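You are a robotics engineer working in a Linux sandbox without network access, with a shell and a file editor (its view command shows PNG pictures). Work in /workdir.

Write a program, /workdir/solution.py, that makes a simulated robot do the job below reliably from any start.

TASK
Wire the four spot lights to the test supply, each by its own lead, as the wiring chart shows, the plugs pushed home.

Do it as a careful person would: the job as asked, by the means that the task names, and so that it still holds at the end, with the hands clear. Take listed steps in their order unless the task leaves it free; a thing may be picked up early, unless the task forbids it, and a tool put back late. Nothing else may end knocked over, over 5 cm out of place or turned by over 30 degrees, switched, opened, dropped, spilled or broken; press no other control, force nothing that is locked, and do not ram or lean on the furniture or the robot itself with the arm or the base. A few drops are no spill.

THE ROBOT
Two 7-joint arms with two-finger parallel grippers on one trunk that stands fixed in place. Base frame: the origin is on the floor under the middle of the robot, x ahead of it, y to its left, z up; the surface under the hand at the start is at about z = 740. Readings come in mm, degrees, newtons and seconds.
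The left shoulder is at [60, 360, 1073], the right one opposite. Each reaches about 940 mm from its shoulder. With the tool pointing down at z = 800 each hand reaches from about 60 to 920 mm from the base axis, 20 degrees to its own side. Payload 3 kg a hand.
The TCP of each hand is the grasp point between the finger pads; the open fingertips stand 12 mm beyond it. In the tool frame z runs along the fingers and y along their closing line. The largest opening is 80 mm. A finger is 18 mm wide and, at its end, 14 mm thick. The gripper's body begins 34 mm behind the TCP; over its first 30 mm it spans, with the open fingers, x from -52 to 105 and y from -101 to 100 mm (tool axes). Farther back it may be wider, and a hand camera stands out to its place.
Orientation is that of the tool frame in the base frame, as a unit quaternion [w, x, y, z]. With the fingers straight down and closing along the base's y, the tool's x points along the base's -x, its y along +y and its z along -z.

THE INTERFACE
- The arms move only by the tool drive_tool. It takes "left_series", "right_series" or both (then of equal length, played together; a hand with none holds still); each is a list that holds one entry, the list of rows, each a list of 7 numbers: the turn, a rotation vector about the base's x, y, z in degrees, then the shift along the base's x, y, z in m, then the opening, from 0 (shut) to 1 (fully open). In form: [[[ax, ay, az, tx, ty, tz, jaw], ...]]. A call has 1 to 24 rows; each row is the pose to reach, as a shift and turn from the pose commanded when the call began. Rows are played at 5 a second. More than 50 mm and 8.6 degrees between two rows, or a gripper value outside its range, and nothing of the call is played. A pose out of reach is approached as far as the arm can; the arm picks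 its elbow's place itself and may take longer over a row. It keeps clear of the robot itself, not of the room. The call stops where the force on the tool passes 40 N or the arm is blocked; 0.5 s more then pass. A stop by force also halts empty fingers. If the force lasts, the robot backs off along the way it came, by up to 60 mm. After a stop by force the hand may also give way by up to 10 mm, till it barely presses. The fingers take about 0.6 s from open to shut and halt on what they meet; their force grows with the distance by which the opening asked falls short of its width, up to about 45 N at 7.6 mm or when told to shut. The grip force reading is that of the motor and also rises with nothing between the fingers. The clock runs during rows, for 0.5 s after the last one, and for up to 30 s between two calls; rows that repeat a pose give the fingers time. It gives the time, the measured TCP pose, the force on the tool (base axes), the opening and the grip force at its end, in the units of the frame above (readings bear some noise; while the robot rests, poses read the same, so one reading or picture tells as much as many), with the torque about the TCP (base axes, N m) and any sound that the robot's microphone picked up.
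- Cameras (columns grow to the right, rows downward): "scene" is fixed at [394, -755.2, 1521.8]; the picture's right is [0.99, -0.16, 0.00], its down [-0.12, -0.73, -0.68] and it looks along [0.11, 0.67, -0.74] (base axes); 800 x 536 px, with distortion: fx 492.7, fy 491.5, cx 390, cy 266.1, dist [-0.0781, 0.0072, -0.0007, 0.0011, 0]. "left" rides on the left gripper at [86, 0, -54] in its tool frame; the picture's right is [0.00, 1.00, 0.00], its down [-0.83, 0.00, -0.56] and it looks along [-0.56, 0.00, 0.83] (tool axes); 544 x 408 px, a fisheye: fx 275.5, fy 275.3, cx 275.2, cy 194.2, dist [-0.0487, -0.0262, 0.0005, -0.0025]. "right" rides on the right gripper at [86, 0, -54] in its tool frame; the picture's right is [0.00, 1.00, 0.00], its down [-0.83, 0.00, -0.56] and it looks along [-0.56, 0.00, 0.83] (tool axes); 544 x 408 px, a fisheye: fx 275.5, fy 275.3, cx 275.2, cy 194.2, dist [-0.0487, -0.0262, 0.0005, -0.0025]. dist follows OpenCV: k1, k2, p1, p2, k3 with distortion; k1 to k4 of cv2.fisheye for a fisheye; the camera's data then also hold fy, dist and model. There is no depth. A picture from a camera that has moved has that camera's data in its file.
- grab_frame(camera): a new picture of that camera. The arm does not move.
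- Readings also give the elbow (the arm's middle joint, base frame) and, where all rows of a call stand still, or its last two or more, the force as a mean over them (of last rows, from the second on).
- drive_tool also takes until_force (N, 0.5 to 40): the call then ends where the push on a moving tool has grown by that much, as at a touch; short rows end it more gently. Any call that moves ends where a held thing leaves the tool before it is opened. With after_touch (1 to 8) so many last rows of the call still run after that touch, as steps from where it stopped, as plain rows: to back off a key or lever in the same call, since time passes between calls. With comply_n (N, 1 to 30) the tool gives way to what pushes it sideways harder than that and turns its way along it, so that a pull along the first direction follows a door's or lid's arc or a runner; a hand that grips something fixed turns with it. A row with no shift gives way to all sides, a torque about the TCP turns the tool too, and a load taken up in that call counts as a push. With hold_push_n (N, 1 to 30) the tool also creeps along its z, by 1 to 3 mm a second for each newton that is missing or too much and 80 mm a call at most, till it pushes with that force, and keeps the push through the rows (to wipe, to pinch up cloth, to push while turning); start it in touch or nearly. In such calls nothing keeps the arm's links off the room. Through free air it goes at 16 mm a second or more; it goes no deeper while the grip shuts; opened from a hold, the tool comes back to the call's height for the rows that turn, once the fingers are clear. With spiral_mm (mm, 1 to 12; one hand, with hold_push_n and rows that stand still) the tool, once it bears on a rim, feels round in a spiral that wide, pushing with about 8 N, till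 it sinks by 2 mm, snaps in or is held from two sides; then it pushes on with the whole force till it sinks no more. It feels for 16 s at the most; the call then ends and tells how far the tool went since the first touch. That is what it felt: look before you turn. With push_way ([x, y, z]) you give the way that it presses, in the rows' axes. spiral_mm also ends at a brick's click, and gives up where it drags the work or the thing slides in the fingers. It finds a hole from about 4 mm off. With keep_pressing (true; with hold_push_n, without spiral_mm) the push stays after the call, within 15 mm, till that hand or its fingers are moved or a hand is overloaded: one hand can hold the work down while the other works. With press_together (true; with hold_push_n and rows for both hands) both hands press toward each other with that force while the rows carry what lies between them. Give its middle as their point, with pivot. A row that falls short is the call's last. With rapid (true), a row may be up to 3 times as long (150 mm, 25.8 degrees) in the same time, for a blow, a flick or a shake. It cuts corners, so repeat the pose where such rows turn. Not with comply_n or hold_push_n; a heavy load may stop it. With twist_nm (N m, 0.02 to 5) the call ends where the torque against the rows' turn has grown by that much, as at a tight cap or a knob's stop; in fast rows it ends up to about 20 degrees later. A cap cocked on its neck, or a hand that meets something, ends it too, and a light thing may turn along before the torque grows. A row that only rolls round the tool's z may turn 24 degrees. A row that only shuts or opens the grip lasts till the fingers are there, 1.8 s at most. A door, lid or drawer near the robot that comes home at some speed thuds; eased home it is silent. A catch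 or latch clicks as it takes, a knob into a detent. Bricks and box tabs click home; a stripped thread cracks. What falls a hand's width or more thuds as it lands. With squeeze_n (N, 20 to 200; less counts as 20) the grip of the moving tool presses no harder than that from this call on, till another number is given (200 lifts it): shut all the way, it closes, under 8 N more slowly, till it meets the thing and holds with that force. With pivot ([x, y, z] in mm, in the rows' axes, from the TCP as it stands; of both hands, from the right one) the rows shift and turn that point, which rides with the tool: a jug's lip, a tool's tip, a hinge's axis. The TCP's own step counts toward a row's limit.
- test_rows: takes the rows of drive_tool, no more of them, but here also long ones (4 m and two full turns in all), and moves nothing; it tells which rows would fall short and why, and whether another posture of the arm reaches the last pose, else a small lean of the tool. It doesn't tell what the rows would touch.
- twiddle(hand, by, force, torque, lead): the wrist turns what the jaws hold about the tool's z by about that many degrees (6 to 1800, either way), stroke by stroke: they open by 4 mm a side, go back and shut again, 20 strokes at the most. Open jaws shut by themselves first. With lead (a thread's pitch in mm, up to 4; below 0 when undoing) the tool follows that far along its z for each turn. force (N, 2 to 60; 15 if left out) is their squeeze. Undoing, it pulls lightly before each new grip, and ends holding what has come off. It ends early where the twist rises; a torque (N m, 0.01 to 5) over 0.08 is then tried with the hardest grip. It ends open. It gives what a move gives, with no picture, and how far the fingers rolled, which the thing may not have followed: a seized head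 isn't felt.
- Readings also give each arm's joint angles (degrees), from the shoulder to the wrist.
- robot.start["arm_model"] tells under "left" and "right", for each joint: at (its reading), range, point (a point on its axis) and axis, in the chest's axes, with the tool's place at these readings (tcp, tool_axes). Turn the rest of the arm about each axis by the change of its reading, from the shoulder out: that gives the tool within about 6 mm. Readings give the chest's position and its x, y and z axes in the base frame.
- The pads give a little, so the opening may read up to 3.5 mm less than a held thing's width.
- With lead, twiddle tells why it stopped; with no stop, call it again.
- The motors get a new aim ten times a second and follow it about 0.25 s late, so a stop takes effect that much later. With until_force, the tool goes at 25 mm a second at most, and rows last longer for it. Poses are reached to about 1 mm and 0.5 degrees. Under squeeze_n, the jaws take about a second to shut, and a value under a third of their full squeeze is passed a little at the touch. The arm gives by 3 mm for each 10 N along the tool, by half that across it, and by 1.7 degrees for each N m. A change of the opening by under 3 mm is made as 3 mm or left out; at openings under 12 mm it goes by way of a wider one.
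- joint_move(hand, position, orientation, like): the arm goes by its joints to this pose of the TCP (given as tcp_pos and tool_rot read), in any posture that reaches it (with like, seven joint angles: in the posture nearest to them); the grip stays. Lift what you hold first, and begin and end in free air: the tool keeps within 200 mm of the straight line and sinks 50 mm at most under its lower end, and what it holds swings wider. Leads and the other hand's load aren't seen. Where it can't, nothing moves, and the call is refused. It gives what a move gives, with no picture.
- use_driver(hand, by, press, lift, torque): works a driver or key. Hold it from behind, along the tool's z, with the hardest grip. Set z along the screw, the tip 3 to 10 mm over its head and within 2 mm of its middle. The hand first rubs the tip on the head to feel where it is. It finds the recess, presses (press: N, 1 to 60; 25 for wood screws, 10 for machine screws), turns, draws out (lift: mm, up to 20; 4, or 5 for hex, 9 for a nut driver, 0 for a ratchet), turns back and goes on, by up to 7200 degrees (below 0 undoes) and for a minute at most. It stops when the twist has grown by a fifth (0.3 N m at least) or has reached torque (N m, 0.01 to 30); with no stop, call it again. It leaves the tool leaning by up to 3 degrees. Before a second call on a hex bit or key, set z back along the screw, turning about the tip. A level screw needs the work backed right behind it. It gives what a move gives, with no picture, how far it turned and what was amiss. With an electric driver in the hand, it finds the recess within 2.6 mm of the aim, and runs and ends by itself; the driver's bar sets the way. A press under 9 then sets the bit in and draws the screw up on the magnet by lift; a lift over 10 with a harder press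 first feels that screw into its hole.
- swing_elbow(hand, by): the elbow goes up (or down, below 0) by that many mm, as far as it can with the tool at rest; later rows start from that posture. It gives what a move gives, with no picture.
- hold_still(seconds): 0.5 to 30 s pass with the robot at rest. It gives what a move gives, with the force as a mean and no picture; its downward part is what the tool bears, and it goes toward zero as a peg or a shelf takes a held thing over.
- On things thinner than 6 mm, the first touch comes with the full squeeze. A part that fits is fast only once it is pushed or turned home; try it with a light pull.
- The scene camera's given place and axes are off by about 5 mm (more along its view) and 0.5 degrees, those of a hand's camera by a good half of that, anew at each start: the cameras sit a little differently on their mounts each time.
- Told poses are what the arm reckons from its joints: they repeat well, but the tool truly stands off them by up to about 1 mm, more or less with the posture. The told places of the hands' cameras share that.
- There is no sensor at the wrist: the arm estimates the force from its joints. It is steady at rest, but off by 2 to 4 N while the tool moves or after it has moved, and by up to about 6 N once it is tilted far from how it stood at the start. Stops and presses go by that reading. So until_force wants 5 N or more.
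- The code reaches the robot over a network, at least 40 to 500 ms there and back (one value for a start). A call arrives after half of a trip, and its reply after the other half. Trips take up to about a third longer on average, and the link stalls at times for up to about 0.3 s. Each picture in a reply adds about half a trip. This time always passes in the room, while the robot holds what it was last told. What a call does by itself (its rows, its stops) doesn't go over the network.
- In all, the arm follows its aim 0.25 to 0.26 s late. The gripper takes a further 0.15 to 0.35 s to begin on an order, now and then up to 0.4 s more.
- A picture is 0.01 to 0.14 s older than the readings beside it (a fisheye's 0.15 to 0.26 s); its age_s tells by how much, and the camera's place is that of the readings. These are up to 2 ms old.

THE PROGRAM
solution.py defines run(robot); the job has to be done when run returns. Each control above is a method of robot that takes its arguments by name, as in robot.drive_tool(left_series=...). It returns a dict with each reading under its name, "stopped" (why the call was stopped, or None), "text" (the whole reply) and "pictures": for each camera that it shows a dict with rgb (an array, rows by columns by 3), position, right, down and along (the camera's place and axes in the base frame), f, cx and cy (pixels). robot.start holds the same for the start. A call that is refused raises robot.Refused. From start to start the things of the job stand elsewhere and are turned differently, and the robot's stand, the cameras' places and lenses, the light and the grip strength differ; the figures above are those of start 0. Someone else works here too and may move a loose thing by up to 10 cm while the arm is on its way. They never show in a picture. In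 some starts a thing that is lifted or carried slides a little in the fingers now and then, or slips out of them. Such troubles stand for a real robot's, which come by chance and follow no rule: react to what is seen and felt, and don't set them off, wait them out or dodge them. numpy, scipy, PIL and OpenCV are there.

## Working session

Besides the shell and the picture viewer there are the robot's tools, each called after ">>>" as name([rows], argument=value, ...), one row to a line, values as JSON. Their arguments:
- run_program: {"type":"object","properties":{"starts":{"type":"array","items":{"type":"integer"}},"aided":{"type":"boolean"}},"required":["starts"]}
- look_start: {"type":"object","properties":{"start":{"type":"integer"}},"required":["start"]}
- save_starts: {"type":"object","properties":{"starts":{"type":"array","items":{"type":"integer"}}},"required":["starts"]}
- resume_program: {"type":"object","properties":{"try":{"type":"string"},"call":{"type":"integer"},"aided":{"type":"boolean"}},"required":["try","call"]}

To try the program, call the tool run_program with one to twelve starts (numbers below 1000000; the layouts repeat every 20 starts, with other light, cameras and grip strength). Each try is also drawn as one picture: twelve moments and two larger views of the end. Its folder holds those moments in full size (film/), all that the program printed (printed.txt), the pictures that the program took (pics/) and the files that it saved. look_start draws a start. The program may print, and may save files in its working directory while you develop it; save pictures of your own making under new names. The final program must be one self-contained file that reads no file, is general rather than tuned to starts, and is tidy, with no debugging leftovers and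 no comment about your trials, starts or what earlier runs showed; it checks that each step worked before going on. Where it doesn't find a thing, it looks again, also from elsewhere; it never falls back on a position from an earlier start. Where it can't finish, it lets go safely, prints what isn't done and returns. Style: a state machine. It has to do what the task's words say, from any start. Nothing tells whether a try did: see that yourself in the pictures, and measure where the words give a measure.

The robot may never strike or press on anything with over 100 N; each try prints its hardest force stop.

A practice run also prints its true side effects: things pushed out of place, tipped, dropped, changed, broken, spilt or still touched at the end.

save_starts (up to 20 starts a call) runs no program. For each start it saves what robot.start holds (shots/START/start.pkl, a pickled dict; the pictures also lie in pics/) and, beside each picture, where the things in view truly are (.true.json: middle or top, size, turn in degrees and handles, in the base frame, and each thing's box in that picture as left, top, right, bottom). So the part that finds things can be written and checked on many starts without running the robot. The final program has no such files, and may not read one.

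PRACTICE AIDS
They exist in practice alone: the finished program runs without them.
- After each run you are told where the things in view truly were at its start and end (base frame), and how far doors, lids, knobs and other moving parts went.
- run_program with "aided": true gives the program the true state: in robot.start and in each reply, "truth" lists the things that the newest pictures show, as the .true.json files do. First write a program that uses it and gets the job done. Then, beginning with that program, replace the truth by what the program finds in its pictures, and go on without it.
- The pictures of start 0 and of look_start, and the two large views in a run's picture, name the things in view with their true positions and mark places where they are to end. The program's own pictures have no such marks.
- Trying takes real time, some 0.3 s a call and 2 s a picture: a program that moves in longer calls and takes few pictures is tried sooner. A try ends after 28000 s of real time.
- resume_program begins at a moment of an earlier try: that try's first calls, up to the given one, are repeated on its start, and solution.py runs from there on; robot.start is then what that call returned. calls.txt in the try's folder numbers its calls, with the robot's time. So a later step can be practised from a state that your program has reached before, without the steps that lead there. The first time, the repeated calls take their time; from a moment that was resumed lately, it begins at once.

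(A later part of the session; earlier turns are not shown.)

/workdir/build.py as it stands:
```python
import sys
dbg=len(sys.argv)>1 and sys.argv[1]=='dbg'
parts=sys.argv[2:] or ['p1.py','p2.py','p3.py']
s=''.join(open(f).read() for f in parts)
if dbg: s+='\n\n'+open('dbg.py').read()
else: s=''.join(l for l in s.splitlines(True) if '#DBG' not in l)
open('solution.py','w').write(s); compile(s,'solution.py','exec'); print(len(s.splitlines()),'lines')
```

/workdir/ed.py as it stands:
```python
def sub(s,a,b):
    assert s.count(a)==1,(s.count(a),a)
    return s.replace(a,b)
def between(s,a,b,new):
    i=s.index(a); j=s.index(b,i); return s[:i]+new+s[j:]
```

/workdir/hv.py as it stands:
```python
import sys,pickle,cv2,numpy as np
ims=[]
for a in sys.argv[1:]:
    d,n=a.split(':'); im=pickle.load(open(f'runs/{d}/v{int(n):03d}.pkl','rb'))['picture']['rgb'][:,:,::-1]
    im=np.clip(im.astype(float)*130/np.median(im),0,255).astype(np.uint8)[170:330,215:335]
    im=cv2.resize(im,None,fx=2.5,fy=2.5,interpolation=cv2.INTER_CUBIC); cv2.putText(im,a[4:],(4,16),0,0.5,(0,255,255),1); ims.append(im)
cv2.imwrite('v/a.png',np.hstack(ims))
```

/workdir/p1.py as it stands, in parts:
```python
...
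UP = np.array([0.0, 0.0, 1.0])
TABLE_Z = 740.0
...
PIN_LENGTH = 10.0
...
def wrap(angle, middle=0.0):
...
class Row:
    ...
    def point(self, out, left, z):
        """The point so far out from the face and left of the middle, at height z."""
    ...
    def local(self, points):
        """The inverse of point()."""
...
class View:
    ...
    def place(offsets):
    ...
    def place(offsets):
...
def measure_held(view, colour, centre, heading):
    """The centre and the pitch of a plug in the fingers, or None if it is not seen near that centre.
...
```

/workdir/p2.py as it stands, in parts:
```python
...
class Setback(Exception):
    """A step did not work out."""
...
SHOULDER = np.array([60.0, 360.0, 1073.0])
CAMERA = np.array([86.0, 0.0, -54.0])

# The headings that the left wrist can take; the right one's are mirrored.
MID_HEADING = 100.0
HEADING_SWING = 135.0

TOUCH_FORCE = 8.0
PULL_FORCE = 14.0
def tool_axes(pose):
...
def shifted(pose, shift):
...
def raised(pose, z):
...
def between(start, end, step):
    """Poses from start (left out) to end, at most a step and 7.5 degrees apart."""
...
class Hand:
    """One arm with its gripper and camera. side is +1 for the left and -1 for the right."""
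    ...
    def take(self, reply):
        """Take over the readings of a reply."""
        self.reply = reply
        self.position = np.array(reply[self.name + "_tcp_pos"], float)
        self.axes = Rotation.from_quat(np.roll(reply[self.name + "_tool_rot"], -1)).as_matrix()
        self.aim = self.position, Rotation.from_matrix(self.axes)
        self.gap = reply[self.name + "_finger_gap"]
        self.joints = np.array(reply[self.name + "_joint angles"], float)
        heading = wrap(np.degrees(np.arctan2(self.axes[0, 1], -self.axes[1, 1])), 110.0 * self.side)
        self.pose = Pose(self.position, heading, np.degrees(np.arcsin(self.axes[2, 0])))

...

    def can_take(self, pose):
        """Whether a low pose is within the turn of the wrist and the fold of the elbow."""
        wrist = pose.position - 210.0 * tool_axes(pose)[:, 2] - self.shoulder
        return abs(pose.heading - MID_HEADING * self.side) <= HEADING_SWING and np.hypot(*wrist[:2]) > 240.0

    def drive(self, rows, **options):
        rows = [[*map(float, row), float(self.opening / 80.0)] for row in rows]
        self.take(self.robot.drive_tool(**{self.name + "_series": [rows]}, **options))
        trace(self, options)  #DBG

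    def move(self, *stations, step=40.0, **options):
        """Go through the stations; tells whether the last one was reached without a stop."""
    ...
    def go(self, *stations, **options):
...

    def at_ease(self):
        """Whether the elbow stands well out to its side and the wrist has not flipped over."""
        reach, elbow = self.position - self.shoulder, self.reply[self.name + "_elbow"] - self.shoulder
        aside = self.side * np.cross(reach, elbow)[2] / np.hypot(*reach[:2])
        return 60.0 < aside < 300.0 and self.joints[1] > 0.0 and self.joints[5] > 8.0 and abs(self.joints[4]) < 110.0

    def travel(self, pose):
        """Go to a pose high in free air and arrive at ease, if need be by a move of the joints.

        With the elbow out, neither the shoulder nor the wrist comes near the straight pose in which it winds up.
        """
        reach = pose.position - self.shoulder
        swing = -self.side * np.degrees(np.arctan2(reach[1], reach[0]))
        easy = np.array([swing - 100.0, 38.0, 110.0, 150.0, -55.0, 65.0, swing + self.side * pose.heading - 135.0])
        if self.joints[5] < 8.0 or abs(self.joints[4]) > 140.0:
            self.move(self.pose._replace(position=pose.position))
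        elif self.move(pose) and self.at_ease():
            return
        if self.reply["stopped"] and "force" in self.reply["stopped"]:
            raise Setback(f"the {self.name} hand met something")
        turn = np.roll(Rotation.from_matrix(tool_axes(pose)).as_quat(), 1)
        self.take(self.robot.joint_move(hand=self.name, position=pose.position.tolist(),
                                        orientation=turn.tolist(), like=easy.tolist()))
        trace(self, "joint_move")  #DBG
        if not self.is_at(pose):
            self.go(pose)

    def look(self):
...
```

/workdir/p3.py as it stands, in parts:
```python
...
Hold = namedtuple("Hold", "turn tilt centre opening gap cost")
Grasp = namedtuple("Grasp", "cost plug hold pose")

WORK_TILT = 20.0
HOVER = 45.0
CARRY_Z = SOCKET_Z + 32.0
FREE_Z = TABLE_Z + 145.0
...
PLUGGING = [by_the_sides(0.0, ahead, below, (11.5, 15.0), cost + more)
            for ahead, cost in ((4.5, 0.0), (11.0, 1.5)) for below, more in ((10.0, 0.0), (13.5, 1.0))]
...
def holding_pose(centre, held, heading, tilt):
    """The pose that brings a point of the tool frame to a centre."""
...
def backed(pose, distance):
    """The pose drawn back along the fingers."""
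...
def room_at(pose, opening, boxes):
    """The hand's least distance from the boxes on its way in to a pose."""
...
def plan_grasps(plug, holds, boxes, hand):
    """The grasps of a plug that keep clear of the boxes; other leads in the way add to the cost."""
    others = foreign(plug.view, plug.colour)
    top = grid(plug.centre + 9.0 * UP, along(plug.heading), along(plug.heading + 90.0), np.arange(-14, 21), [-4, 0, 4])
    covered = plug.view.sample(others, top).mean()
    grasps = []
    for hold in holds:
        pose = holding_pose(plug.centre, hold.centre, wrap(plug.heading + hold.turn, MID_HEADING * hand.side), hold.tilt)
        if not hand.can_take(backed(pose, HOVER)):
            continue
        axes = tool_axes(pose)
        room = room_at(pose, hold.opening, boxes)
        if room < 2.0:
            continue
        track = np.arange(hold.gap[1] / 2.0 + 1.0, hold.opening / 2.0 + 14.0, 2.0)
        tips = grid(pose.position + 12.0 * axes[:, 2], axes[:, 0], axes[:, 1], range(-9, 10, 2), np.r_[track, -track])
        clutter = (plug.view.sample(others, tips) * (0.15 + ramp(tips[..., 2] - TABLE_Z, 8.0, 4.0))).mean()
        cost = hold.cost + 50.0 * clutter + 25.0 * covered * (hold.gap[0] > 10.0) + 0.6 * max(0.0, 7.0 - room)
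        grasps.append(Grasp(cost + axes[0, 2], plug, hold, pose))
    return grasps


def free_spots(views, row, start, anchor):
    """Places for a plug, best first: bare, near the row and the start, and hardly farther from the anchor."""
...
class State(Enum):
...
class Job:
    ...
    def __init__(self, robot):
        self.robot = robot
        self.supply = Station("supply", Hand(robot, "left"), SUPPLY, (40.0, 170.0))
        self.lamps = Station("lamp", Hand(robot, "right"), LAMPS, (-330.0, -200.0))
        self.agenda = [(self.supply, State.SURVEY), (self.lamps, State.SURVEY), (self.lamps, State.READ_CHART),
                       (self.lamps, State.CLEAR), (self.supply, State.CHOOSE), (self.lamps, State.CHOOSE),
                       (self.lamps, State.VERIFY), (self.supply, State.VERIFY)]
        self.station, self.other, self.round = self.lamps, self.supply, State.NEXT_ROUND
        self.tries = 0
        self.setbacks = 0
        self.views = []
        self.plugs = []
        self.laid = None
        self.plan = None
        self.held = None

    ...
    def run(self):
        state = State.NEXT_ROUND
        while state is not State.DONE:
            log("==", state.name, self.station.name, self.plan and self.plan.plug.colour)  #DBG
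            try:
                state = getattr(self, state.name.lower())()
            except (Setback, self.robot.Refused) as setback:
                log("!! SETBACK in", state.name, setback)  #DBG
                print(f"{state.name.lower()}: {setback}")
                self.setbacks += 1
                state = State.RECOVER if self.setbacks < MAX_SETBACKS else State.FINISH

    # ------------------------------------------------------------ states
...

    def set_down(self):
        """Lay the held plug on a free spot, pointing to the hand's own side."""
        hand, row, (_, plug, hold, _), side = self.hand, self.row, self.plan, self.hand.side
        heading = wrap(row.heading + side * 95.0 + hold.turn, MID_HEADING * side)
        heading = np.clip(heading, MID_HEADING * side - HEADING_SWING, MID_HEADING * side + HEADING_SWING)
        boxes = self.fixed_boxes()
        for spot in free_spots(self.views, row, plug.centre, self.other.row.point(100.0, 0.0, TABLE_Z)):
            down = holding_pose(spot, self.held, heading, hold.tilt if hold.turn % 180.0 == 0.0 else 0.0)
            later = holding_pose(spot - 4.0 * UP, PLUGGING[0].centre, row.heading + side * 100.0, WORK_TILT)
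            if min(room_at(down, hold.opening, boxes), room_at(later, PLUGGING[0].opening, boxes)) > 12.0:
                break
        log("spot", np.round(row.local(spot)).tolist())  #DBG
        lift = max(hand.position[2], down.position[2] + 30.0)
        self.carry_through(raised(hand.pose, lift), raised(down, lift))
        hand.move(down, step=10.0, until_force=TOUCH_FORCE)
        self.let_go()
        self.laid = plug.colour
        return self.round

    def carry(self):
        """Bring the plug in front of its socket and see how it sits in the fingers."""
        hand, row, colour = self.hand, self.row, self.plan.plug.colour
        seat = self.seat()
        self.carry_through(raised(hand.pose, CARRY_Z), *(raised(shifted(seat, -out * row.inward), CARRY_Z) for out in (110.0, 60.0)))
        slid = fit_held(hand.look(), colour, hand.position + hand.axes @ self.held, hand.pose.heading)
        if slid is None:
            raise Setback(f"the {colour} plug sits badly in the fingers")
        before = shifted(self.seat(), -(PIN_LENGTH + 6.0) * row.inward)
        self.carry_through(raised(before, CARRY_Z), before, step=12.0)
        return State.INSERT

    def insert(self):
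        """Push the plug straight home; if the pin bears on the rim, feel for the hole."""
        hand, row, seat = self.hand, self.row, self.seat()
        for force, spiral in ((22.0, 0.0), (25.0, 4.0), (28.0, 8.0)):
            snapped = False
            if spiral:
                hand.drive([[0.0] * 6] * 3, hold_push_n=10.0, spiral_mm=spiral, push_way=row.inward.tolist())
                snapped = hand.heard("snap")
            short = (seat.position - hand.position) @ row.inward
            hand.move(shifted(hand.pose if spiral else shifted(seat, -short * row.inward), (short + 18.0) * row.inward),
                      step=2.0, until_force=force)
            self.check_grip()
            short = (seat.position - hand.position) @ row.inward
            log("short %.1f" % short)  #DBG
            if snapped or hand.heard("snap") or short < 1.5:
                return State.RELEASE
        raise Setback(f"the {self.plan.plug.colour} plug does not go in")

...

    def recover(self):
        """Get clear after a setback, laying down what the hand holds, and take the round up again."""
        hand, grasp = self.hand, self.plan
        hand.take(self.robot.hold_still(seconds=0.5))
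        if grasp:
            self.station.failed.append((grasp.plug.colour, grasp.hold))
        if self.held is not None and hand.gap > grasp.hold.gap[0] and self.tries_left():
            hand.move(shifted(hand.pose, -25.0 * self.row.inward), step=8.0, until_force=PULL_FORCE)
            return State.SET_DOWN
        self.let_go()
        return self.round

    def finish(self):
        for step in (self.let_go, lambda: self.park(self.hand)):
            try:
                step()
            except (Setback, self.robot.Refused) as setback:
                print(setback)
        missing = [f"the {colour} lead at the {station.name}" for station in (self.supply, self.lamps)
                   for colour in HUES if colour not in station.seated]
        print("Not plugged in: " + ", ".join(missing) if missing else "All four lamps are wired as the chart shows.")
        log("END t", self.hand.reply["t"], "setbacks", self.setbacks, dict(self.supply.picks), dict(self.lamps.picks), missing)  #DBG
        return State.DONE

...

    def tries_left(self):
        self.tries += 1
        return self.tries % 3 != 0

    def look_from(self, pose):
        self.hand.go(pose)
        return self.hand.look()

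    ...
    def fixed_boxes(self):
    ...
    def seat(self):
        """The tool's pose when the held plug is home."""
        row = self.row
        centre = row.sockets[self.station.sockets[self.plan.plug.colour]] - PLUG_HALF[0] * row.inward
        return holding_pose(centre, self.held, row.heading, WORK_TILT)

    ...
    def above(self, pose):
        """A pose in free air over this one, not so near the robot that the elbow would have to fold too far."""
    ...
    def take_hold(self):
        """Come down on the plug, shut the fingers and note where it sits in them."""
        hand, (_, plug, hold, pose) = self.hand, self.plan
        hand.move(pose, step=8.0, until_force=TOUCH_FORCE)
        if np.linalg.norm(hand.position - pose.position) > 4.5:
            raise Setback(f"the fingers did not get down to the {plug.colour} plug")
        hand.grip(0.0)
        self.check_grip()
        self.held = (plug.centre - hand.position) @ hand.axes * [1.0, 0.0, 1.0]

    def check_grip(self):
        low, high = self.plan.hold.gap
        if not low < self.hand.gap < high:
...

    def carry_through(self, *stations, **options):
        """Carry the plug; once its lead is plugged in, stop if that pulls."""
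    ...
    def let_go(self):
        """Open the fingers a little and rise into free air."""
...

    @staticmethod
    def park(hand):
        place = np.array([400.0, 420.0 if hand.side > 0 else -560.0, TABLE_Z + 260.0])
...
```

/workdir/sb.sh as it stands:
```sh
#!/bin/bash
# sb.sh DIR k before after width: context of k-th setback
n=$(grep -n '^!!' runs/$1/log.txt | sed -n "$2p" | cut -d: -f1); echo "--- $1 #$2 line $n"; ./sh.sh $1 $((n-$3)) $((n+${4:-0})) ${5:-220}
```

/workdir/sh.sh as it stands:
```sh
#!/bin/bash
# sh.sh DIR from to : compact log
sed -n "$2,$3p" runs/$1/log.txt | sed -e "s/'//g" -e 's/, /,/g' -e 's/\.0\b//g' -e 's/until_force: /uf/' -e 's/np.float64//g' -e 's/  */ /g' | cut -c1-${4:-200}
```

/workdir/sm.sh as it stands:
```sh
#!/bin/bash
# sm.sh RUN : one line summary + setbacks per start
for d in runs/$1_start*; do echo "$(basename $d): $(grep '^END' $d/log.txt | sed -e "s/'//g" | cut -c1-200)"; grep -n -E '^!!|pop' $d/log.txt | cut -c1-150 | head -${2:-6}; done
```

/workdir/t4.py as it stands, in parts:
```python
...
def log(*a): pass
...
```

```bash
cd /workdir && python3 - <<'E'
from ed import *
s=open('p2.py').read()
s=between(s,'    def can_take(','    def drive(','''    def reach(self, pose):
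        """How far the wrist is from the shoulder in a pose."""
        return np.linalg.norm(pose.position - WRIST_TO_TCP * tool_axes(pose)[:, 2] - self.shoulder)

    def can_take(self, pose):
        """Whether a pose is within the turn of the wrist and the fold of the elbow."""
        return abs(pose.heading - MID_HEADING * self.side) <= HEADING_SWING and self.reach(pose) > LEAST_REACH

''')
s=sub(s,'''CAMERA = np.array([86.0, 0.0, -54.0])
''','''CAMERA = np.array([86.0, 0.0, -54.0])
WRIST_TO_TCP = 210.0

# Nearer to the shoulder than the easy reach, the wrist makes the elbow leave its place.
LEAST_REACH = 255.0
EASY_REACH = 325.0
''')
s=between(s,'    def at_ease(','    def travel(','''    def at_ease(self):
        """Whether the elbow stands well out to its side and the wrist has not flipped over."""
        outside = self.side * np.cross(self.position - self.shoulder, self.elbow - self.shoulder)[2] > 0.0
        return outside and 44.0 < self.joints[1] < 80.0 and self.joints[5] > 8.0 and abs(self.joints[4]) < 110.0

''')
s=sub(s,'''        self.joints = np.array(reply[self.name + "_joint angles"], float)
''','''        self.joints = np.array(reply[self.name + "_joint angles"], float)
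        self.elbow = np.array(reply[self.name + "_elbow"], float)
''')
s=sub(s,'''        reach = pose.position - self.shoulder
        swing = -self.side * np.degrees(np.arctan2(reach[1], reach[0]))
        easy = np.array([swing - 100.0, 38.0, 110.0, 150.0, -55.0, 65.0, swing + self.side * pose.heading - 135.0])
''','''        ahead, aside, _ = pose.position - self.shoulder
        swing = -self.side * np.degrees(np.arctan2(aside, ahead))
        easy = np.array([swing - 100.0, 58.0, 108.0, 150.0, -68.0, 85.0, swing + self.side * pose.heading - 125.0])
''')
open('p2.py','w').write(s)

s=open('p3.py').read()
s=sub(s,'''        grasps.append(Grasp(cost + axes[0, 2], plug, hold, pose))''','''        strain = axes[0, 2] + 9.0 * (hand.reach(hover) < EASY_REACH)
        grasps.append(Grasp(cost + strain, plug, hold, pose))''')
s=sub(s,'''        pose = holding_pose(plug.centre, hold.centre, wrap(plug.heading + hold.turn, MID_HEADING * hand.side), hold.tilt)
        if not hand.can_take(backed(pose, HOVER)):
            continue
        axes = tool_axes(pose)
        room = room_at(pose, hold.opening, boxes)
        if room < 2.0:
            continue
''','''        heading = wrap(plug.heading + hold.turn, MID_HEADING * hand.side)
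        pose = holding_pose(plug.centre, hold.centre, heading, hold.tilt)
        axes, hover, room = tool_axes(pose), backed(pose, HOVER), room_at(pose, hold.opening, boxes)
        if room < 2.0 or not hand.can_take(hover):
            continue
''')
s=between(s,'    def set_down(','    def insert(','''    def set_down(self):
        """Lay the held plug on a free spot where it is easy to take, pointing to the hand's own side."""
        hand, row, (_, plug, hold, _), side = self.hand, self.row, self.plan, self.hand.side
        heading = wrap(row.heading + side * 95.0 + hold.turn, MID_HEADING * side)
        heading = np.clip(heading, MID_HEADING * side - HEADING_SWING, MID_HEADING * side + HEADING_SWING)
        boxes = self.fixed_boxes()
        for spot in free_spots(self.views, row, plug.centre, self.other.row.point(100.0, 0.0, TABLE_Z)):
            down = holding_pose(spot, self.held.centre, heading, self.held.level)
            later = holding_pose(spot - 4.0 * UP, PLUGGING[0].centre, row.heading + side * 100.0, WORK_TILT)
            if (min(hand.reach(backed(pose, HOVER)) for pose in (down, later)) > EASY_REACH + 10.0
                    and min(room_at(down, hold.opening, boxes), room_at(later, PLUGGING[0].opening, boxes)) > 12.0):
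                break
        else:
            raise Setback(f"no free spot for the {plug.colour} plug")
        log("spot", np.round(row.local(spot)).tolist())  #DBG
        lift = max(hand.position[2], down.position[2] + 30.0)
        self.carry_through(raised(hand.pose, lift), raised(down, lift))
        hand.move(down, step=10.0, until_force=TOUCH_FORCE)
        self.let_go()
        self.laid = plug.colour
        return self.round

    def carry(self):
        """Bring the plug in front of its socket and see how it sits in the fingers."""
        hand, row, colour = self.hand, self.row, self.plan.plug.colour
        near = [raised(shifted(self.seat(), -out * row.inward), CARRY_Z) for out in (110.0, 60.0)]
        self.carry_through(raised(hand.pose, CARRY_Z - 25.0), raised(self.above(hand.pose), CARRY_Z), *near)
        seen = measure_held(hand.look(), colour, hand.position + hand.axes @ self.held.centre, hand.pose.heading)
        if seen is None:
            raise Setback(f"the {colour} plug sits badly in the fingers")
        centre, pitch = seen
        self.held = Held((centre - hand.position) @ hand.axes * [1.0, 0.0, 1.0], WORK_TILT - pitch)
        before = shifted(self.seat(), -(PIN_LENGTH + 6.0) * row.inward)
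        self.carry_through(raised(before, CARRY_Z), before, step=12.0)
        return State.INSERT

''')
s=sub(s,'''Grasp = namedtuple("Grasp", "cost plug hold pose")
''','''Grasp = namedtuple("Grasp", "cost plug hold pose")

# A plug in the fingers: its centre in the tool frame, and the tool's tilt at which it is level.
Held = namedtuple("Held", "centre level")
''')
s=sub(s,'holding_pose(centre, self.held, row.heading, WORK_TILT)','holding_pose(centre, self.held.centre, row.heading, self.held.level)')
s=sub(s,'''        self.held = (plug.centre - hand.position) @ hand.axes * [1.0, 0.0, 1.0]
''','''        level = hold.tilt if hold.turn % 180.0 == 0.0 else 0.0
        self.held = Held((plug.centre - hand.position) @ hand.axes * [1.0, 0.0, 1.0], level)
''')
s=between(s,'    def recover(','    def finish(','''    def recover(self):
        """Get clear after a setback, laying down what the hand holds, and take the round up again."""
        hand = self.hand
        hand.take(self.robot.hold_still(seconds=0.5))
        if self.plan:
            self.station.failed.append((self.plan.plug.colour, self.plan.hold))
        if self.is_holding() and self.failed_in in (State.CARRY, State.INSERT):
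            if self.row.local(hand.position)[0] < 60.0:
                hand.move(shifted(hand.pose, -25.0 * self.row.inward), step=8.0, until_force=PULL_FORCE)
            return State.SET_DOWN
        self.abandon()
        return self.round

''')
s=sub(s,'for step in (self.let_go, lambda','for step in (self.abandon, lambda')
s=between(s,'    def tries_left(','    def look_from(','')
s=sub(s,'''                self.setbacks += 1
''','''                self.setbacks += 1
                self.failed_in = state
''')
s=sub(s,'''        self.setbacks = 0
''','''        self.setbacks = 0
        self.failed_in = None
''')
s=sub(s,'''    def check_grip(self):''','''    def is_holding(self):
        return self.held is not None and self.hand.gap > self.plan.hold.gap[0]

    def check_grip(self):''')
s=sub(s,'''    @staticmethod
    def park(''','''    def abandon(self):
        """Lower what the hand holds to the table just where it is, and let go."""
        if self.is_holding():
            self.hand.move(raised(self.hand.pose, self.plan.pose.position[2] + 6.0), step=10.0, until_force=TOUCH_FORCE)
        self.let_go()

    @staticmethod
    def park(''')
open('p3.py','w').write(s)
E
python3 build.py dbg; cat t4.py
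```

```text
1167 lines
import pickle,glob,time
exec(open('solution.py').read())
def log(*a): pass
from t1 import FACE,DY
from lay import plugs
d=pickle.load(open('runs/010_start20/v008.pkl','rb')); v=View(d['picture'],d['mount']); v.colours={k:0*x for k,x in v.colours.items()}
for s in range(20):
    boxes=[]
    for H,y in ((SUPPLY,75),(LAMPS,-248)):
        st=Station('',None,H,None); st.row=Row(H,[FACE[s],DY[s]+y,780],0); boxes.append(st.housing_box())
    o=[]; t0=time.time()
    for c,p,h,_ in plugs(s):
        side=1 if p[1]>DY[s]-130 else -1; P=Plug(c,p,h,0,v)
        if plan_grasps(P,PLUGGING,boxes,side): continue
        G=plan_grasps(P,MOVING,boxes,side); g=min(G,key=lambda g:g.cost) if G else None
        o.append('%s%s%d:%s'%('LR'[side<0],c[0],FACE[s]-p[0],'NONE' if g is None else 'h%.0f t%.0f sk%.0f c%.1f'%(g.pose.heading,g.pose.tilt,abs(abs(g.hold.turn)-90),g.cost)))
    print(s,' | '.join(o),'%.1fs'%(time.time()-t0))
```

```bash
cd /workdir && python3 - <<'E'
from ed import *
s=open('t4.py').read()
s=between(s,'        if plan_grasps(P,PLUGGING','        o.append','''        H=Hand.__new__(Hand); H.side=side; H.shoulder=SHOULDER*[1,side,1]
        if any(g.cost<6 for g in plan_grasps(P,PLUGGING,boxes,H)): continue
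        G=plan_grasps(P,MOVING+PLUGGING,boxes,H); g=min(G,key=lambda g:g.cost) if G else None
''')
open('t4.py','w').write(s)
E
python3 t4.py | cut -c1-200
```

```text
0 Lb79:h-3 t20 sk0 c3.0 | Rb98:h-183 t20 sk0 c2.3 0.1s
1 Rr96:h-172 t20 sk0 c2.3 | Rb48:h-172 t-22 sk0 c3.2 | Ly255:h177 t20 sk0 c2.3 0.1s
2 Lb69:h0 t20 sk0 c3.0 | Rb85:h-3 t20 sk0 c3.0 | Lg39:h-11 t20 sk0 c3.0 0.1s
3 Ry307:h-188 t30 sk0 c3.0 | Rg49:h-164 t-22 sk0 c3.2 0.1s
4 Lb35:h-3 t20 sk0 c3.0 | Rb45:h-175 t-22 sk0 c3.2 | Lg47:h5 t20 sk0 c3.0 | Rg49:h3 t20 sk0 c3.0 0.1s
5 Lr17:h-9 t30 sk7 c5.5 | Lb75:h-3 t20 sk0 c3.0 | Rb96:h-183 t20 sk0 c2.7 0.1s
6 Lb63:h-5 t20 sk0 c3.0 | Rb96:h-183 t20 sk0 c2.7 | Ry302:h-185 t20 sk0 c2.3 0.1s
7 Rr205:h-180 t20 sk0 c2.3 | Rb65:h-164 t-22 sk0 c3.2 | Ry266:h-175 t20 sk0 c2.3 0.1s
8 Rr192:h-167 t20 sk0 c2.3 | Lb74:h-3 t20 sk0 c3.0 | Rb84:h0 t20 sk0 c3.0 | Lg17:h-3 t20 sk0 c3.0 | Rg46:h-185 t-22 sk0 c3.2 0.2s
9 Lb32:h-8 t20 sk0 c3.0 | Rb99:h-188 t20 sk0 c2.3 0.1s
10 Lr59:h-3 t20 sk0 c3.0 | Rr105:h-183 t20 sk0 c2.3 | Rb62:h-158 t-22 sk0 c3.2 | Ry282:h-198 t20 sk0 c2.3 0.2s
11 Lb30:h-5 t20 sk0 c3.0 | Rb76:h-183 t-22 sk0 c3.2 | Ry275:h-190 t20 sk0 c2.3 | Rg13:h10 t47 sk0 c7.5 0.1s
12 Lb46:h3 t20 sk0 c3.0 | Rb13:h5 t47 sk0 c7.3 | Ry198:h-172 t20 sk0 c2.3 | Lg102:h185 t20 sk0 c2.3 | Rg70:h-177 t-22 sk0 c3.2 0.2s
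13 Rb90:h8 t20 sk0 c3.0 | Lg88:h-10 t20 sk0 c3.0 0.1s
14 Lb102:h191 t20 sk0 c2.3 | Rb14:h11 t47 sk0 c7.3 0.1s
15 Lb22:h3 t20 sk0 c3.0 | Rb8:h0 t30 sk0 c7.0 | Ry226:h-177 t20 sk0 c2.3 | Rg47:h-170 t-22 sk0 c3.2 0.1s
16 Lr55:h-13 t20 sk0 c3.0 | Lb81:h5 t20 sk0 c3.0 | Rb45:h-175 t-22 sk0 c3.2 0.1s
17 Lb89:h5 t20 sk0 c3.0 | Rb42:h-172 t-22 sk0 c3.2 | Lg38:h3 t20 sk0 c3.0 | Rg18:h3 t47 sk0 c5.6 0.1s
18 Lb69:h3 t20 sk0 c3.0 | Rb44:h-177 t-22 sk0 c3.2 0.1s
19 Lb109:h191 t20 sk0 c2.3 | Rb10:h6 t47 sk7 c9.0 0.1s
```

>>> run_program(starts=[102,105,109,110,113,116], aided=true)

```text
start 102: the program ran to its end; ended at 384 s after 208 calls; force stops 0; side effects: none; picture: runs/016_start102/film.png
truly, at the start (base frame, mm): red lead middle [366.0, -45.0, 743.0]; red plug middle [369.0, 196.0, 747.0], turned 9.0 degrees; red plug middle [363.0, -285.0, 747.0], turned 9.0 degrees; blue lead middle [498.0, 31.0, 743.0]; blue plug middle [506.0, 259.0, 747.0], turned 15.0 degrees; blue plug middle [490.0, -198.0, 747.0], turned 17.0 degrees; yellow lead middle [309.0, 18.0, 743.0]; yellow plug middle [321.0, 258.0, 747.0], turned 5.0 degrees; yellow plug middle [297.0, -223.0, 747.0], turned 6.0 degrees; green lead middle [483.0, -125.0, 743.0]; green plug middle [536.0, 98.0, 747.0], turned 44.0 degrees; green plug middle [454.0, -352.0, 747.0], turned 21.0 degrees; green stick lamp middle [544.0, 411.0, 803.0], turned -170.0 degrees; red stick lamp middle [480.0, 411.0, 803.0], turned -130.0 degrees; light switch rocker middle [935.0, -200.0, 1193.0], turned to 7.0 degrees (shut -7.0, open 7.0); green stick lamp middle [416.0, 411.0, 803.0], turned 30.0 degrees
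truly, at the end (base frame, mm): red lead middle [509.0, -5.0, 776.0]; red plug middle [560.0, 209.0, 780.0], turned 86.0 degrees; blue lead middle [454.0, 43.0, 757.0]; blue plug middle [561.0, 160.0, 780.0], turned -25.0 degrees; blue plug middle [561.0, -65.0, 780.0], turned 4.0 degrees; yellow lead middle [500.0, -96.0, 774.0]; yellow plug middle [561.0, 110.0, 780.0], turned 90.0 degrees; yellow plug middle [561.0, -311.0, 780.0], turned -29.0 degrees; green lead middle [451.0, -49.0, 757.0]; green plug middle [561.0, 60.0, 780.0], turned 45.0 degrees; green plug middle [561.0, -147.0, 780.0], turned -83.0 degrees; green stick lamp middle [416.0, 411.0, 803.0], turned 30.0 degrees; red stick lamp middle [416.0, 475.0, 803.0], turned 150.0 degrees; red stick lamp middle [480.0, 411.0, 803.0], turned -130.0 degrees; red stick lamp middle [480.0, 475.0, 803.0], turned -90.0 degrees; green stick lamp middle [416.0, 539.0, 803.0], turned -50.0 degrees
truly, parts that move: light switch rocker turns from -7 (shut) to 7 (open) degrees: 7 at the start, 7 to 7 on the way, 7 at the end
All four lamps are wired as the chart shows.

start 105: the program ran to its end; ended at 585 s after 324 calls; force stops 0; side effects: none; picture: runs/016_start105/film.png
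truly, at the start (base frame, mm): red lead middle [500.0, -171.0, 743.0]; red plug middle [558.0, 63.0, 747.0], turned -5.0 degrees; red plug middle [443.0, -405.0, 747.0], turned -4.0 degrees; blue lead middle [490.0, -2.0, 743.0]; blue plug middle [500.0, 227.0, 747.0], turned 15.0 degrees; blue plug middle [479.0, -230.0, 747.0], turned 16.0 degrees; yellow lead middle [339.0, -39.0, 743.0]; yellow plug middle [339.0, 202.0, 747.0], turned 36.0 degrees; yellow plug middle [339.0, -280.0, 747.0], turned 12.0 degrees; green lead middle [387.0, 44.0, 743.0]; green plug middle [338.0, 267.0, 747.0], turned 85.0 degrees; green plug middle [411.0, -185.0, 747.0], turned 42.0 degrees; wiring chart middle [763.0, -44.0, 908.0], turned -91.0 degrees; green stick lamp middle [544.0, 411.0, 803.0], turned -170.0 degrees; red stick lamp middle [480.0, 411.0, 803.0], turned -130.0 degrees; green stick lamp middle [416.0, 411.0, 803.0], turned 30.0 degrees
truly, at the end (base frame, mm): red lead middle [472.0, 18.0, 750.0]; red plug middle [560.0, 209.0, 780.0], turned 79.0 degrees; red plug middle [454.0, -221.0, 747.0], turned -152.0 degrees; blue lead middle [469.0, 75.0, 753.0]; blue plug middle [561.0, 160.0, 780.0], turned -67.0 degrees; blue plug middle [560.0, -65.0, 779.0], turned 176.0 degrees; yellow lead middle [501.0, -96.0, 771.0]; yellow plug middle [561.0, 110.0, 780.0], turned 86.0 degrees; yellow plug middle [561.0, -311.0, 780.0], turned 80.0 degrees; green lead middle [450.0, -42.0, 757.0]; green plug middle [561.0, 60.0, 780.0], turned -146.0 degrees; green plug middle [561.0, -147.0, 780.0], turned 93.0 degrees; fan motor middle [340.0, -650.0, 797.0], turned -82.0 degrees; guard nut middle [355.0, -555.0, 746.0], turned -90.0 degrees; bowl guard middle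 [520.0, -570.0, 759.0], turned -90.0 degrees
Not plugged in: the red lead at the lamp

start 109: the program ran to its end; ended at 355 s after 196 calls; force stops 0; side effects: none; picture: runs/016_start109/film.png
truly, at the start (base frame, mm): red lead middle [395.0, -166.0, 743.0]; red plug middle [396.0, 73.0, 747.0], turned -21.0 degrees; red plug middle [395.0, -407.0, 747.0], turned 36.0 degrees; blue lead middle [509.0, -106.0, 743.0]; blue plug middle [543.0, 120.0, 747.0], turned 9.0 degrees; blue plug middle [476.0, -332.0, 747.0], turned 11.0 degrees; yellow lead middle [300.0, -29.0, 743.0]; yellow plug middle [268.0, 210.0, 747.0], turned 15.0 degrees; yellow plug middle [332.0, -267.0, 747.0], turned 17.0 degrees; green lead middle [396.0, -24.0, 743.0]; green plug middle [350.0, 198.0, 747.0], turned 15.0 degrees; green plug middle [434.0, -247.0, 747.0], turned 6.0 degrees; green stick lamp middle [544.0, 361.0, 803.0], turned -170.0 degrees; red stick lamp middle [480.0, 361.0, 803.0], turned -130.0 degrees; green stick lamp middle [416.0, 361.0, 803.0], turned 30.0 degrees; wiring chart middle [801.0, -122.0, 908.0], turned -87.0 degrees
truly, at the end (base frame, mm): red lead middle [509.0, -56.0, 774.0]; red plug middle [560.0, 159.0, 780.0], turned 82.0 degrees; red plug middle [561.0, -278.0, 780.0], turned -90.0 degrees; blue lead middle [455.0, -11.0, 755.0]; blue plug middle [561.0, 110.0, 780.0], turned -50.0 degrees; blue plug middle [560.0, -115.0, 779.0], turned 180.0 degrees; yellow lead middle [500.0, -146.0, 773.0]; yellow plug middle [561.0, 60.0, 780.0], turned 79.0 degrees; yellow plug middle [561.0, -361.0, 780.0], turned 177.0 degrees; green lead middle [451.0, -92.0, 756.0]; green plug middle [561.0, 10.0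, 780.0], turned -10.0 degrees; green plug middle [561.0, -197.0, 780.0], turned 22.0 degrees; green stick lamp middle [416.0, 489.0, 803.0], turned -50.0 degrees; red stick lamp middle [480.0, 425.0, 803.0], turned -90.0 degrees; green stick lamp middle [480.0, 489.0, 803.0], turned 110.0 degrees; yellow stick lamp middle [544.0, 489.0, 803.0], turned 70.0 degrees
All four lamps are wired as the chart shows.

start 110: the program ran to its end; ended at 466 s after 240 calls; force stops 0; side effects: none; picture: runs/016_start110/film.png
truly, at the start (base frame, mm): red lead middle [491.0, -204.0, 744.0]; red plug middle [516.0, 35.0, 747.0], turned 4.0 degrees; red plug middle [470.0, -443.0, 747.0], turned -180.0 degrees; blue lead middle [466.0, -147.0, 757.0]; blue plug middle [458.0, 78.0, 747.0], turned 0.0 degrees; blue plug middle [513.0, -366.0, 747.0], turned -158.0 degrees; yellow lead middle [341.0, -73.0, 743.0]; yellow plug middle [362.0, 165.0, 747.0], turned -1.0 degrees; yellow plug middle [293.0, -307.0, 747.0], turned -17.0 degrees; green lead middle [348.0, -118.0, 743.0]; green plug middle [309.0, 105.0, 747.0], turned 16.0 degrees; green plug middle [413.0, -336.0, 747.0], turned -149.0 degrees; green stick lamp middle [544.0, 311.0, 803.0], turned -170.0 degrees; red stick lamp middle [480.0, 311.0, 803.0], turned -130.0 degrees; green stick lamp middle [416.0, 311.0, 803.0], turned 30.0 degrees; red stick lamp middle [544.0, 375.0, 803.0], turned -10.0 degrees
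truly, at the end (base frame, mm): red lead middle [511.0, -105.0, 775.0]; red plug middle [560.0, 109.0, 780.0], turned 84.0 degrees; red plug middle [561.0, -328.0, 780.0], turned 97.0 degrees; blue lead middle [451.0, -61.0, 763.0]; blue plug middle [561.0, 60.0, 780.0], turned 139.0 degrees; blue plug middle [561.0, -165.0, 780.0], turned -16.0 degrees; yellow lead middle [500.0, -196.0, 777.0]; yellow plug middle [561.0, 10.0, 780.0], turned 88.0 degrees; yellow plug middle [561.0, -411.0, 780.0], turned -138.0 degrees; green lead middle [450.0, -144.0, 759.0]; green plug middle [561.0, -40.0, 780.0], turned 23.0 degrees; green plug middle [561.0, -247.0, 780.0], turned -157.0 degrees; green stick lamp middle [416.0, 439.0, 803.0], turned -50.0 degrees; red stick lamp middle [416.0, 375.0, 803.0], turned 150.0 degrees; green stick lamp middle [480.0, 439.0, 803.0], turned 110.0 degrees; red stick lamp middle [480.0, 375.0, 803.0], turned -90.0 degrees
insert: the red plug does not go in
All four lamps are wired as the chart shows.

start 113: the program ran to its end; ended at 432 s after 196 calls; force stops 0; side effects: none; picture: runs/016_start113/film.png
truly, at the start (base frame, mm): red lead middle [396.0, -125.0, 743.0]; red plug middle [376.0, 115.0, 747.0], turned 34.0 degrees; red plug middle [440.0, -362.0, 747.0], turned 41.0 degrees; blue lead middle [441.0, 20.0, 743.0]; blue plug middle [398.0, 242.0, 747.0], turned 11.0 degrees; blue plug middle [485.0, -202.0, 747.0], turned -11.0 degrees; yellow lead middle [337.0, -36.0, 743.0]; yellow plug middle [333.0, 204.0, 747.0], turned 18.0 degrees; yellow plug middle [341.0, -277.0, 747.0], turned 25.0 degrees; green lead middle [448.0, 19.0, 744.0]; green plug middle [487.0, 244.0, 747.0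], turned 9.0 degrees; green plug middle [413.0, -208.0, 747.0], turned 1.0 degrees; green stick lamp middle [544.0, 411.0, 803.0], turned -170.0 degrees; red stick lamp middle [480.0, 411.0, 803.0], turned -130.0 degrees; red stick lamp middle [544.0, 475.0, 803.0], turned -10.0 degrees; green stick lamp middle [416.0, 411.0, 803.0], turned 30.0 degrees
truly, at the end (base frame, mm): red lead middle [509.0, -6.0, 776.0]; red plug middle [560.0, 209.0, 780.0], turned -82.0 degrees; blue lead middle [453.0, 40.0, 756.0]; blue plug middle [561.0, 160.0, 780.0], turned -57.0 degrees; blue plug middle [561.0, -65.0, 780.0], turned 117.0 degrees; yellow lead middle [501.0, -97.0, 774.0]; yellow plug middle [561.0, 110.0, 780.0], turned 88.0 degrees; yellow plug middle [561.0, -311.0, 780.0], turned -144.0 degrees; green lead middle [457.0, -36.0, 756.0]; green plug middle [561.0, 60.0, 780.0], turned 59.0 degrees; green plug middle [561.0, -147.0, 780.0], turned -147.0 degrees; green stick lamp middle [416.0, 411.0, 803.0], turned 30.0 degrees; red stick lamp middle [416.0, 475.0, 803.0], turned 150.0 degrees; red stick lamp middle [480.0, 411.0, 803.0], turned -130.0 degrees; red stick lamp middle [480.0, 475.0, 803.0], turned -90.0 degrees; green stick lamp middle [416.0, 539.0, 803.0], turned -50.0 degrees
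All four lamps are wired as the chart shows.

start 116: the program ran to its end; ended at 526 s after 283 calls; force stops 0; side effects: none; picture: runs/016_start116/film.png
truly, at the start (base frame, mm): red lead middle [511.0, -122.0, 743.0]; red plug middle [570.0, 112.0, 747.0], turned -6.0 degrees; red plug middle [445.0, -352.0, 747.0], turned -5.0 degrees; blue lead middle [553.0, -29.0, 743.0]; blue plug middle [544.0, 199.0, 747.0], turned 28.0 degrees; blue plug middle [580.0, -257.0, 747.0], turned 31.0 degrees; yellow lead middle [370.0, -141.0, 743.0]; yellow plug middle [363.0, 99.0, 747.0], turned 9.0 degrees; yellow plug middle [378.0, -382.0, 747.0], turned 11.0 degrees; green lead middle [478.0, -147.0, 743.0]; green plug middle [465.0, 82.0, 747.0], turned 25.0 degrees; green plug middle [490.0, -376.0, 747.0], turned -177.0 degrees; green stick lamp middle [594.0, 361.0, 803.0], turned -170.0 degrees; red stick lamp middle [530.0, 361.0, 803.0], turned -130.0 degrees; wiring chart middle [826.0, 27.0, 908.0], turned -93.0 degrees; green stick lamp middle [466.0, 361.0, 803.0], turned 30.0 degrees
truly, at the end (base frame, mm): red lead middle [560.0, -57.0, 768.0]; red plug middle [610.0, 158.0, 780.0], turned -80.0 degrees; red plug middle [611.0, -278.0, 780.0], turned 97.0 degrees; blue lead middle [503.0, -3.0, 757.0]; blue plug middle [610.0, 110.0, 780.0], turned -171.0 degrees; blue plug middle [611.0, -115.0, 780.0], turned -14.0 degrees; yellow lead middle [549.0, -146.0, 772.0]; yellow plug middle [611.0, 59.0, 780.0], turned 85.0 degrees; yellow plug middle [611.0, -361.0, 780.0], turned -166.0 degrees; green lead middle [536.0, -126.0, 761.0]; green plug middle [611.0, 10.0, 780.0], turned -108.0 degrees; green plug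 middle [611.0, -197.0, 780.0], turned -147.0 degrees; red stick lamp middle [466.0, 425.0, 803.0], turned 150.0 degrees; green stick lamp middle [466.0, 361.0, 803.0], turned 30.0 degrees; green stick lamp middle [466.0, 489.0, 803.0], turned -50.0 degrees; red stick lamp middle [530.0, 425.0, 803.0], turned -90.0 degrees
insert: the red plug does not go in
All four lamps are wired as the chart shows.
```

```bash
cd /workdir && ./sm.sh 016 14 | cut -c1-170
```

```text
016_start102: END t 383.9 setbacks 0 {green: 2, blue: 2, red: 1, yellow: 1} {blue: 2, green: 1, red: 1, yellow: 1} []
016_start105: END t 585.3 setbacks 0 {red: 3, blue: 2, yellow: 1, green: 1} {blue: 1, red: 12, green: 1, yellow: 1} [the red lead at the lamp]
016_start109: END t 354.5 setbacks 0 {blue: 2, red: 1, green: 1, yellow: 1} {blue: 2, green: 1, red: 1, yellow: 1} []
016_start110: END t 465.9 setbacks 1 {red: 3, blue: 1, yellow: 1, green: 1} {blue: 2, red: 1, green: 2, yellow: 2} []
104:!! SETBACK in INSERT the red plug does not go in
016_start113: END t 432.2 setbacks 0 {green: 2, blue: 1, red: 1, yellow: 1} {green: 1, blue: 2, red: 1, yellow: 1} []
016_start116: END t 526.0 setbacks 1 {red: 5, blue: 3, green: 1, yellow: 1} {blue: 3, green: 1, red: 1, yellow: 1} []
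131:!! SETBACK in INSERT the red plug does not go in
```

```bash
cd /workdir && n=$(grep -n "APPROACH lamp red" runs/016_start105/log.txt | head -1 | cut -d: -f1); ./sh.sh 016_start105 $((n-4)) $((n+130)) 170 | grep -E "^found|^hover|^plan|^spot|^held|shot|^== (GR|SET|CAR)" | head -60
```

```text
 shot 38 right
found [(green,[156,-14],-68,0.15,T[-1.2,-0.7,0]),(yellow,[236,-87],-101,0.15,T[-0.6,0.2,0]),(red,[136,-11],-89,0.16,T[-2.4,-0.8,0])]
 shot 39 right
hover [([438.2,-200.5,747],-88,0.12,[-1.2,-1.3,0],T[-1.2,0.5,0])]
plan red cost 7 -83 30 [0,0,16]
== GRASP lamp red
== SET_DOWN lamp red
spot [128,-26,751]
 shot 40 right
found [(green,[157,-15],-68,0.15,T[-1.5,0.1,0]),(red,[126,-26],-94,0.15,T[-2.1,-0.3,0]),(yellow,[236,-88],-101,0.15,T[-0.3,0.9,0])]
 shot 41 right
hover [([448.6,-214.4,747],-93,0.12,[-0.5,-0.7,0],T[-1.6,0.4,0])]
plan red cost 2.5 -90 20 [0,0,16]
== GRASP lamp red
== SET_DOWN lamp red
spot [128,-52,751]
 shot 42 right
found [(green,[157,-15],-68,0.14,T[-1.5,-0.1,0]),(yellow,[236,-88],-101,0.16,T[-0.2,0.5,0]),(red,[123,-29],-95,0.16,T[-1.7,-0.3,0])]
 shot 43 right
hover [([451.8,-217.2,747],-94,0.12,[-0.9,-0.5,0],T[-0.8,0.2,0])]
plan red cost 2.3 -90 20 [0,0,16]
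== GRASP lamp red
== SET_DOWN lamp red
spot [128,-55,751]
 shot 44 right
found [(green,[157,-14],-69,0.15,T[-1.4,-0.6,0]),(yellow,[236,-87],-101,0.15,T[-0.1,-0,0]),(red,[122,-29],-95,0.16,T[-2.2,-0.5,0])]
 shot 45 right
hover [([452.2,-218.6,747],-94,0.12,[-1,-1.1,0],T[-1.2,0.6,0])]
plan red cost 2.4 -90 20 [0,0,16]
== GRASP lamp red
== SET_DOWN lamp red
spot [128,-56,751]
 shot 46 right
found [(green,[157,-13],-68,0.14,T[-1.4,-1.5,0]),(red,[124,-28],-96,0.15,T[-1.8,-1.8,0]),(yellow,[236,-86],-101,0.16,T[-0.1,-0.8,0])]
 shot 47 right
hover [([451.9,-218.6,747],-95,0.12,[0.1,-2.4,0],T[-1.9,0.6,0])]
plan red cost 2.4 -90 20 [0,0,16]
== GRASP lamp red
== SET_DOWN lamp red
spot [128,-51,751]
 shot 48 right
found [(green,[156,-15],-69,0.14,T[-2.1,-0.2,0]),(red,[124,-34],-97,0.15,T[-2.3,0.2,0]),(yellow,[236,-87],-101,0.16,T[-0.9,0.3,0])]
 shot 49 right
hover [([450,-222.4,747],-96,0.12,[-1.3,-0.2,0],T[-1,0.4,0])]
plan red cost 2.4 -90 20 [0,0,16]
== GRASP lamp red
== SET_DOWN lamp red
spot [128,-54,751]
 shot 50 right
found [(green,[157,-14],-69,0.14,T[-1.5,-0.4,0]),(yellow,[236,-87],-101,0.15,T[-0.6,0.2,0]),(red,[123,-31],-96,0.15,T[-2.4,-0.1,0])]
 shot 51 right
hover [([451.7,-218.9,747],-95,0.12,[-0.7,-0.1,0],T[-1.7,-0.1,0])]
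plan red cost 2.4 -90 20 [0,0,16]
== GRASP lamp red
== SET_DOWN lamp red
spot [128,-57,751]
```

```bash
cd /workdir && ./sb.sh 016_start110 1 46 0 170 | grep -v "^==" | sed 's/j \[[^]]*\]//'; ./sb.sh 016_start116 1 20 0 170 | grep -v "^==" | sed 's/j \[[^]]*\]//'
```

```text
--- 016_start110 #1 line 104
 .l t76 [404.7,36,945.2] h89.7 t20.2 F [0,1,0] g 25.3  e181 joint_move 
 shot 17 left
found [(blue,[117,43],90,0.13,T[-0.2,-1.2,0]),(green,[267,71],96,0.14,T[0.9,-2.6,0]),(yellow,[214,130],82,0.15,T[0.3,-1.6,0]),(red,[58,-1],82,0.16,T[-1.1,0.2,0])]
 .l t81 [496.8,37.8,804.4] h-8.3 t19.7 F [0,0,2] g 38.2  e245 
 shot 18 left
hover [([514.6,35.9,747],85,0.12,[-2.5,1.1,0],T[1.4,-0.9,0])]
plan red cost 3.1 -90 20 [0,0,16]
 .l t83 [500.7,37.4,783.6] h-4.5 t20.1 F [-1,0,0] g 38.2  e241 
 .l t85 [509.7,36.5,761.6] h-4.7 t20.1 F [0,1,0] g 38.2  e241 {uf8} 
 .l t86 [509.4,36.4,762.1] h-4.6 t20.2 F [0,0,2] g 26.9  e241 
spot [146,-26,751]
 .l t88 [428.7,9.9,797.8] h4.5 t-0.2 F [1,0,0] g 26.9  e266 
 .l t90 [428.9,10.3,766.6] h5 t0.3 F [1,-1,0] g 26.9  e265 {uf8} 
 .l t91 [428.9,10.3,766.7] h5 t0.3 F [1,-1,0] g 37.7  e265 
 .l t93 [429.1,11.2,885.4] h5 t0.1 F [1,1,1] g 37.7  e261 
 .l t96 [404.4,36.2,945.2] h89.8 t19.9 F [0,1,-2] g 24.8  e177 
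 .l t97 [404.8,36.2,944.9] h89.6 t19.9 F [0,2,-1] g 24.8  e172 joint_move 
 shot 19 left
found [(green,[267,71],96,0.14,T[0.5,-3,0]),(blue,[116,46],87,0.14,T[-1,-1.9,0]),(yellow,[214,131],82,0.15,T[0,-2.1,0]),(red,[145,-21],102,0.15,T[0.4,-0.4,2] tilt81)]
 .l t100 [433.5,-4.9,799.1] h101.8 t20.2 F [-1,1,1] g 24.8  e174 
 shot 20 left
hover [([429.2,13.3,747],103,0.11,[-0.4,-1.1,0],T[0.8,0.7,2] tilt81)]
plan red cost -0 0 20 [1,0,11]
 .l t102 [431.8,1.3,780.3] h103.2 t20.1 F [0,1,-1] g 24.8  e175 
 .l t103 [430.7,9.1,757] h103.2 t19.8 F [1,0,0] g 24.8  e180 {uf8} 
 .l t104 [430.6,9.2,756.9] h103.7 t19.7 F [1,0,1] g 13.1  e180 
 .l t109 [497.5,110.8,811.6] h0.3 t19.9 F [0,0,-1] g 13.1  e203 
 shot 21 left
held red ahead 1 pitch -4.9 contrast 2.86 T[1.1,0.2,2.3] tilt82
 .l t111 [539.4,110.1,790.6] h-0.7 t20.4 F [0,1,-1] g 13.1  e205 
 .l t114 [549.2,110.3,791.1] h-0.6 t19.6 F [-1,1,-1] g 13.1  e202 {uf22} TOUCH 
short 6.6
 .l t124 [549.4,110.6,792.2] h-1.1 t18.2 F [-1,0,-2] g 13.1  e198 {hold_push_n: 10,spiral_mm: 4,push_way: [0.9999856328111489,-0.0053604264089
 .l t126 [549.5,110.6,792.3] h-1.1 t17.9 F [-2,0,-1] g 13.1  e199 {uf25} TOUCH 
short 6.3
 .l t133 [549.7,111.5,792.4] h-2.9 t17.6 F [0,1,-1] g 13.1  e194 {hold_push_n: 10,spiral_mm: 8,push_way: [0.9999856328111489,-0.00536042640897
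 .l t135 [549.9,111.4,792.6] h-2.7 t17.2 F [-3,1,0] g 13.1  e196 {uf28} TOUCH 
short 5.9
!! SETBACK in INSERT the red plug does not go in
--- 016_start116 #1 line 131
hover [([462.6,120.6,747],103,0.13,[1,-4.2,0],T[-1.6,3.4,4] tilt79)]
plan red cost -0.1 0 20 [1,0,11]
 .l t122 [465.1,107.9,779.7] h103 t19.8 F [1,0,2] g 24.8  e208 
 .l t124 [463.9,116.3,757] h102.9 t20.2 F [2,0,2] g 24.8  e205 {uf8} 
 .l t125 [464.1,116.2,757.3] h102.9 t20.2 F [2,-1,1] g 13.2  e205 
 .l t129 [544.9,161.1,812.6] h0.8 t20 F [0,0,0] g 13.2  e233 
 shot 25 left
held red ahead 3 pitch -5 contrast 2.61 T[4.5,-0.2,2.7] tilt81
 .l t131 [585.7,161.5,792.3] h0.4 t20.1 F [1,-1,2] g 13.2  e229 
 .l t134 [595.4,160.5,791.2] h0.1 t19.5 F [0,-2,0] g 13.2  e228 {uf22} TOUCH 
short 6.5
 .l t151 [595.9,161.2,791.2] h-0.4 t18.1 F [-7,-10,-3] g 13.2  e219 {hold_push_n: 10,spiral_mm: 4,push_way: [0.9999456906638033,0.010421886724
 .l t152 [596.7,160.9,791.2] h0 t17.5 F [0,0,0] g 13.2  e217 {uf25} TOUCH 
short 5.2
 .l t159 [596.7,161.2,791.5] h-1.1 t17 F [1,1,1] g 13.2  e214 {hold_push_n: 10,spiral_mm: 8,push_way: [0.9999456906638033,0.01042188672406779
 .l t160 [596.8,161.1,791.7] h-1 t16.7 F [-2,0,1] g 13.2  e214 {uf28} TOUCH 
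short 5.1
!! SETBACK in INSERT the red plug does not go in
```

```bash
cd /workdir && python3 hv.py 016_start110:21 016_start116:25 016_start110:26 016_start102:31 && cp v/a.png v/b.png && python3 pk.py 016_start105 1 2 42 43 && python3 - <<'E'
import cv2,numpy as np
a=cv2.imread('/workdir/v/a.png');b=cv2.imread('/workdir/v/b.png'); b=cv2.resize(b,(a.shape[1],int(b.shape[0]*a.shape[1]/b.shape[1])))
cv2.imwrite('/workdir/v/a.png',np.vstack([a,b]))
E
grep -h "^held" runs/016_start*/log.txt | awk '{print $2,$6,$10}' | tr '\n' ';'
```

```text
green 1.3 tilt91;blue -0.3 ;red 4.0 tilt91;yellow 0.6 ;blue 1.7 tilt91;green -0.6 ;red 0.0 ;yellow 1.3 ;blue 0.5 ;red 3.1 tilt91;yellow 4.4 tilt91;green 1.0 ;blue 6.4 tilt96;green -2.5 ;yellow 0.3 ;blue 0.8 tilt91;red 1.5 ;green -1.6 ;yellow 0.3 ;blue 5.4 tilt96;green -2.1 tilt91;red -0.4 ;yellow 2.7 tilt93;red -4.9 tilt82;red 0.8 tilt89;blue -0.3 ;yellow 2.7 ;green 0.8 tilt92;blue 0.1 tilt91;red -0.5 tilt91;green -2.4 tilt91;yellow 1.4 tilt91;green -0.6 ;blue -0.2 tilt91;red 2.5 ;yellow 3.3 ;green -2.9 ;blue -0.0 ;red -0.6 ;yellow 0.2 ;red -5.0 tilt81;red -0.5 tilt88;blue -0.6 tilt88;green -1.0 tilt91;yellow 2.5 tilt91;blue 1.5 ;green 1.3 tilt92;red 0.5 tilt91;yellow 1.3 ;
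```

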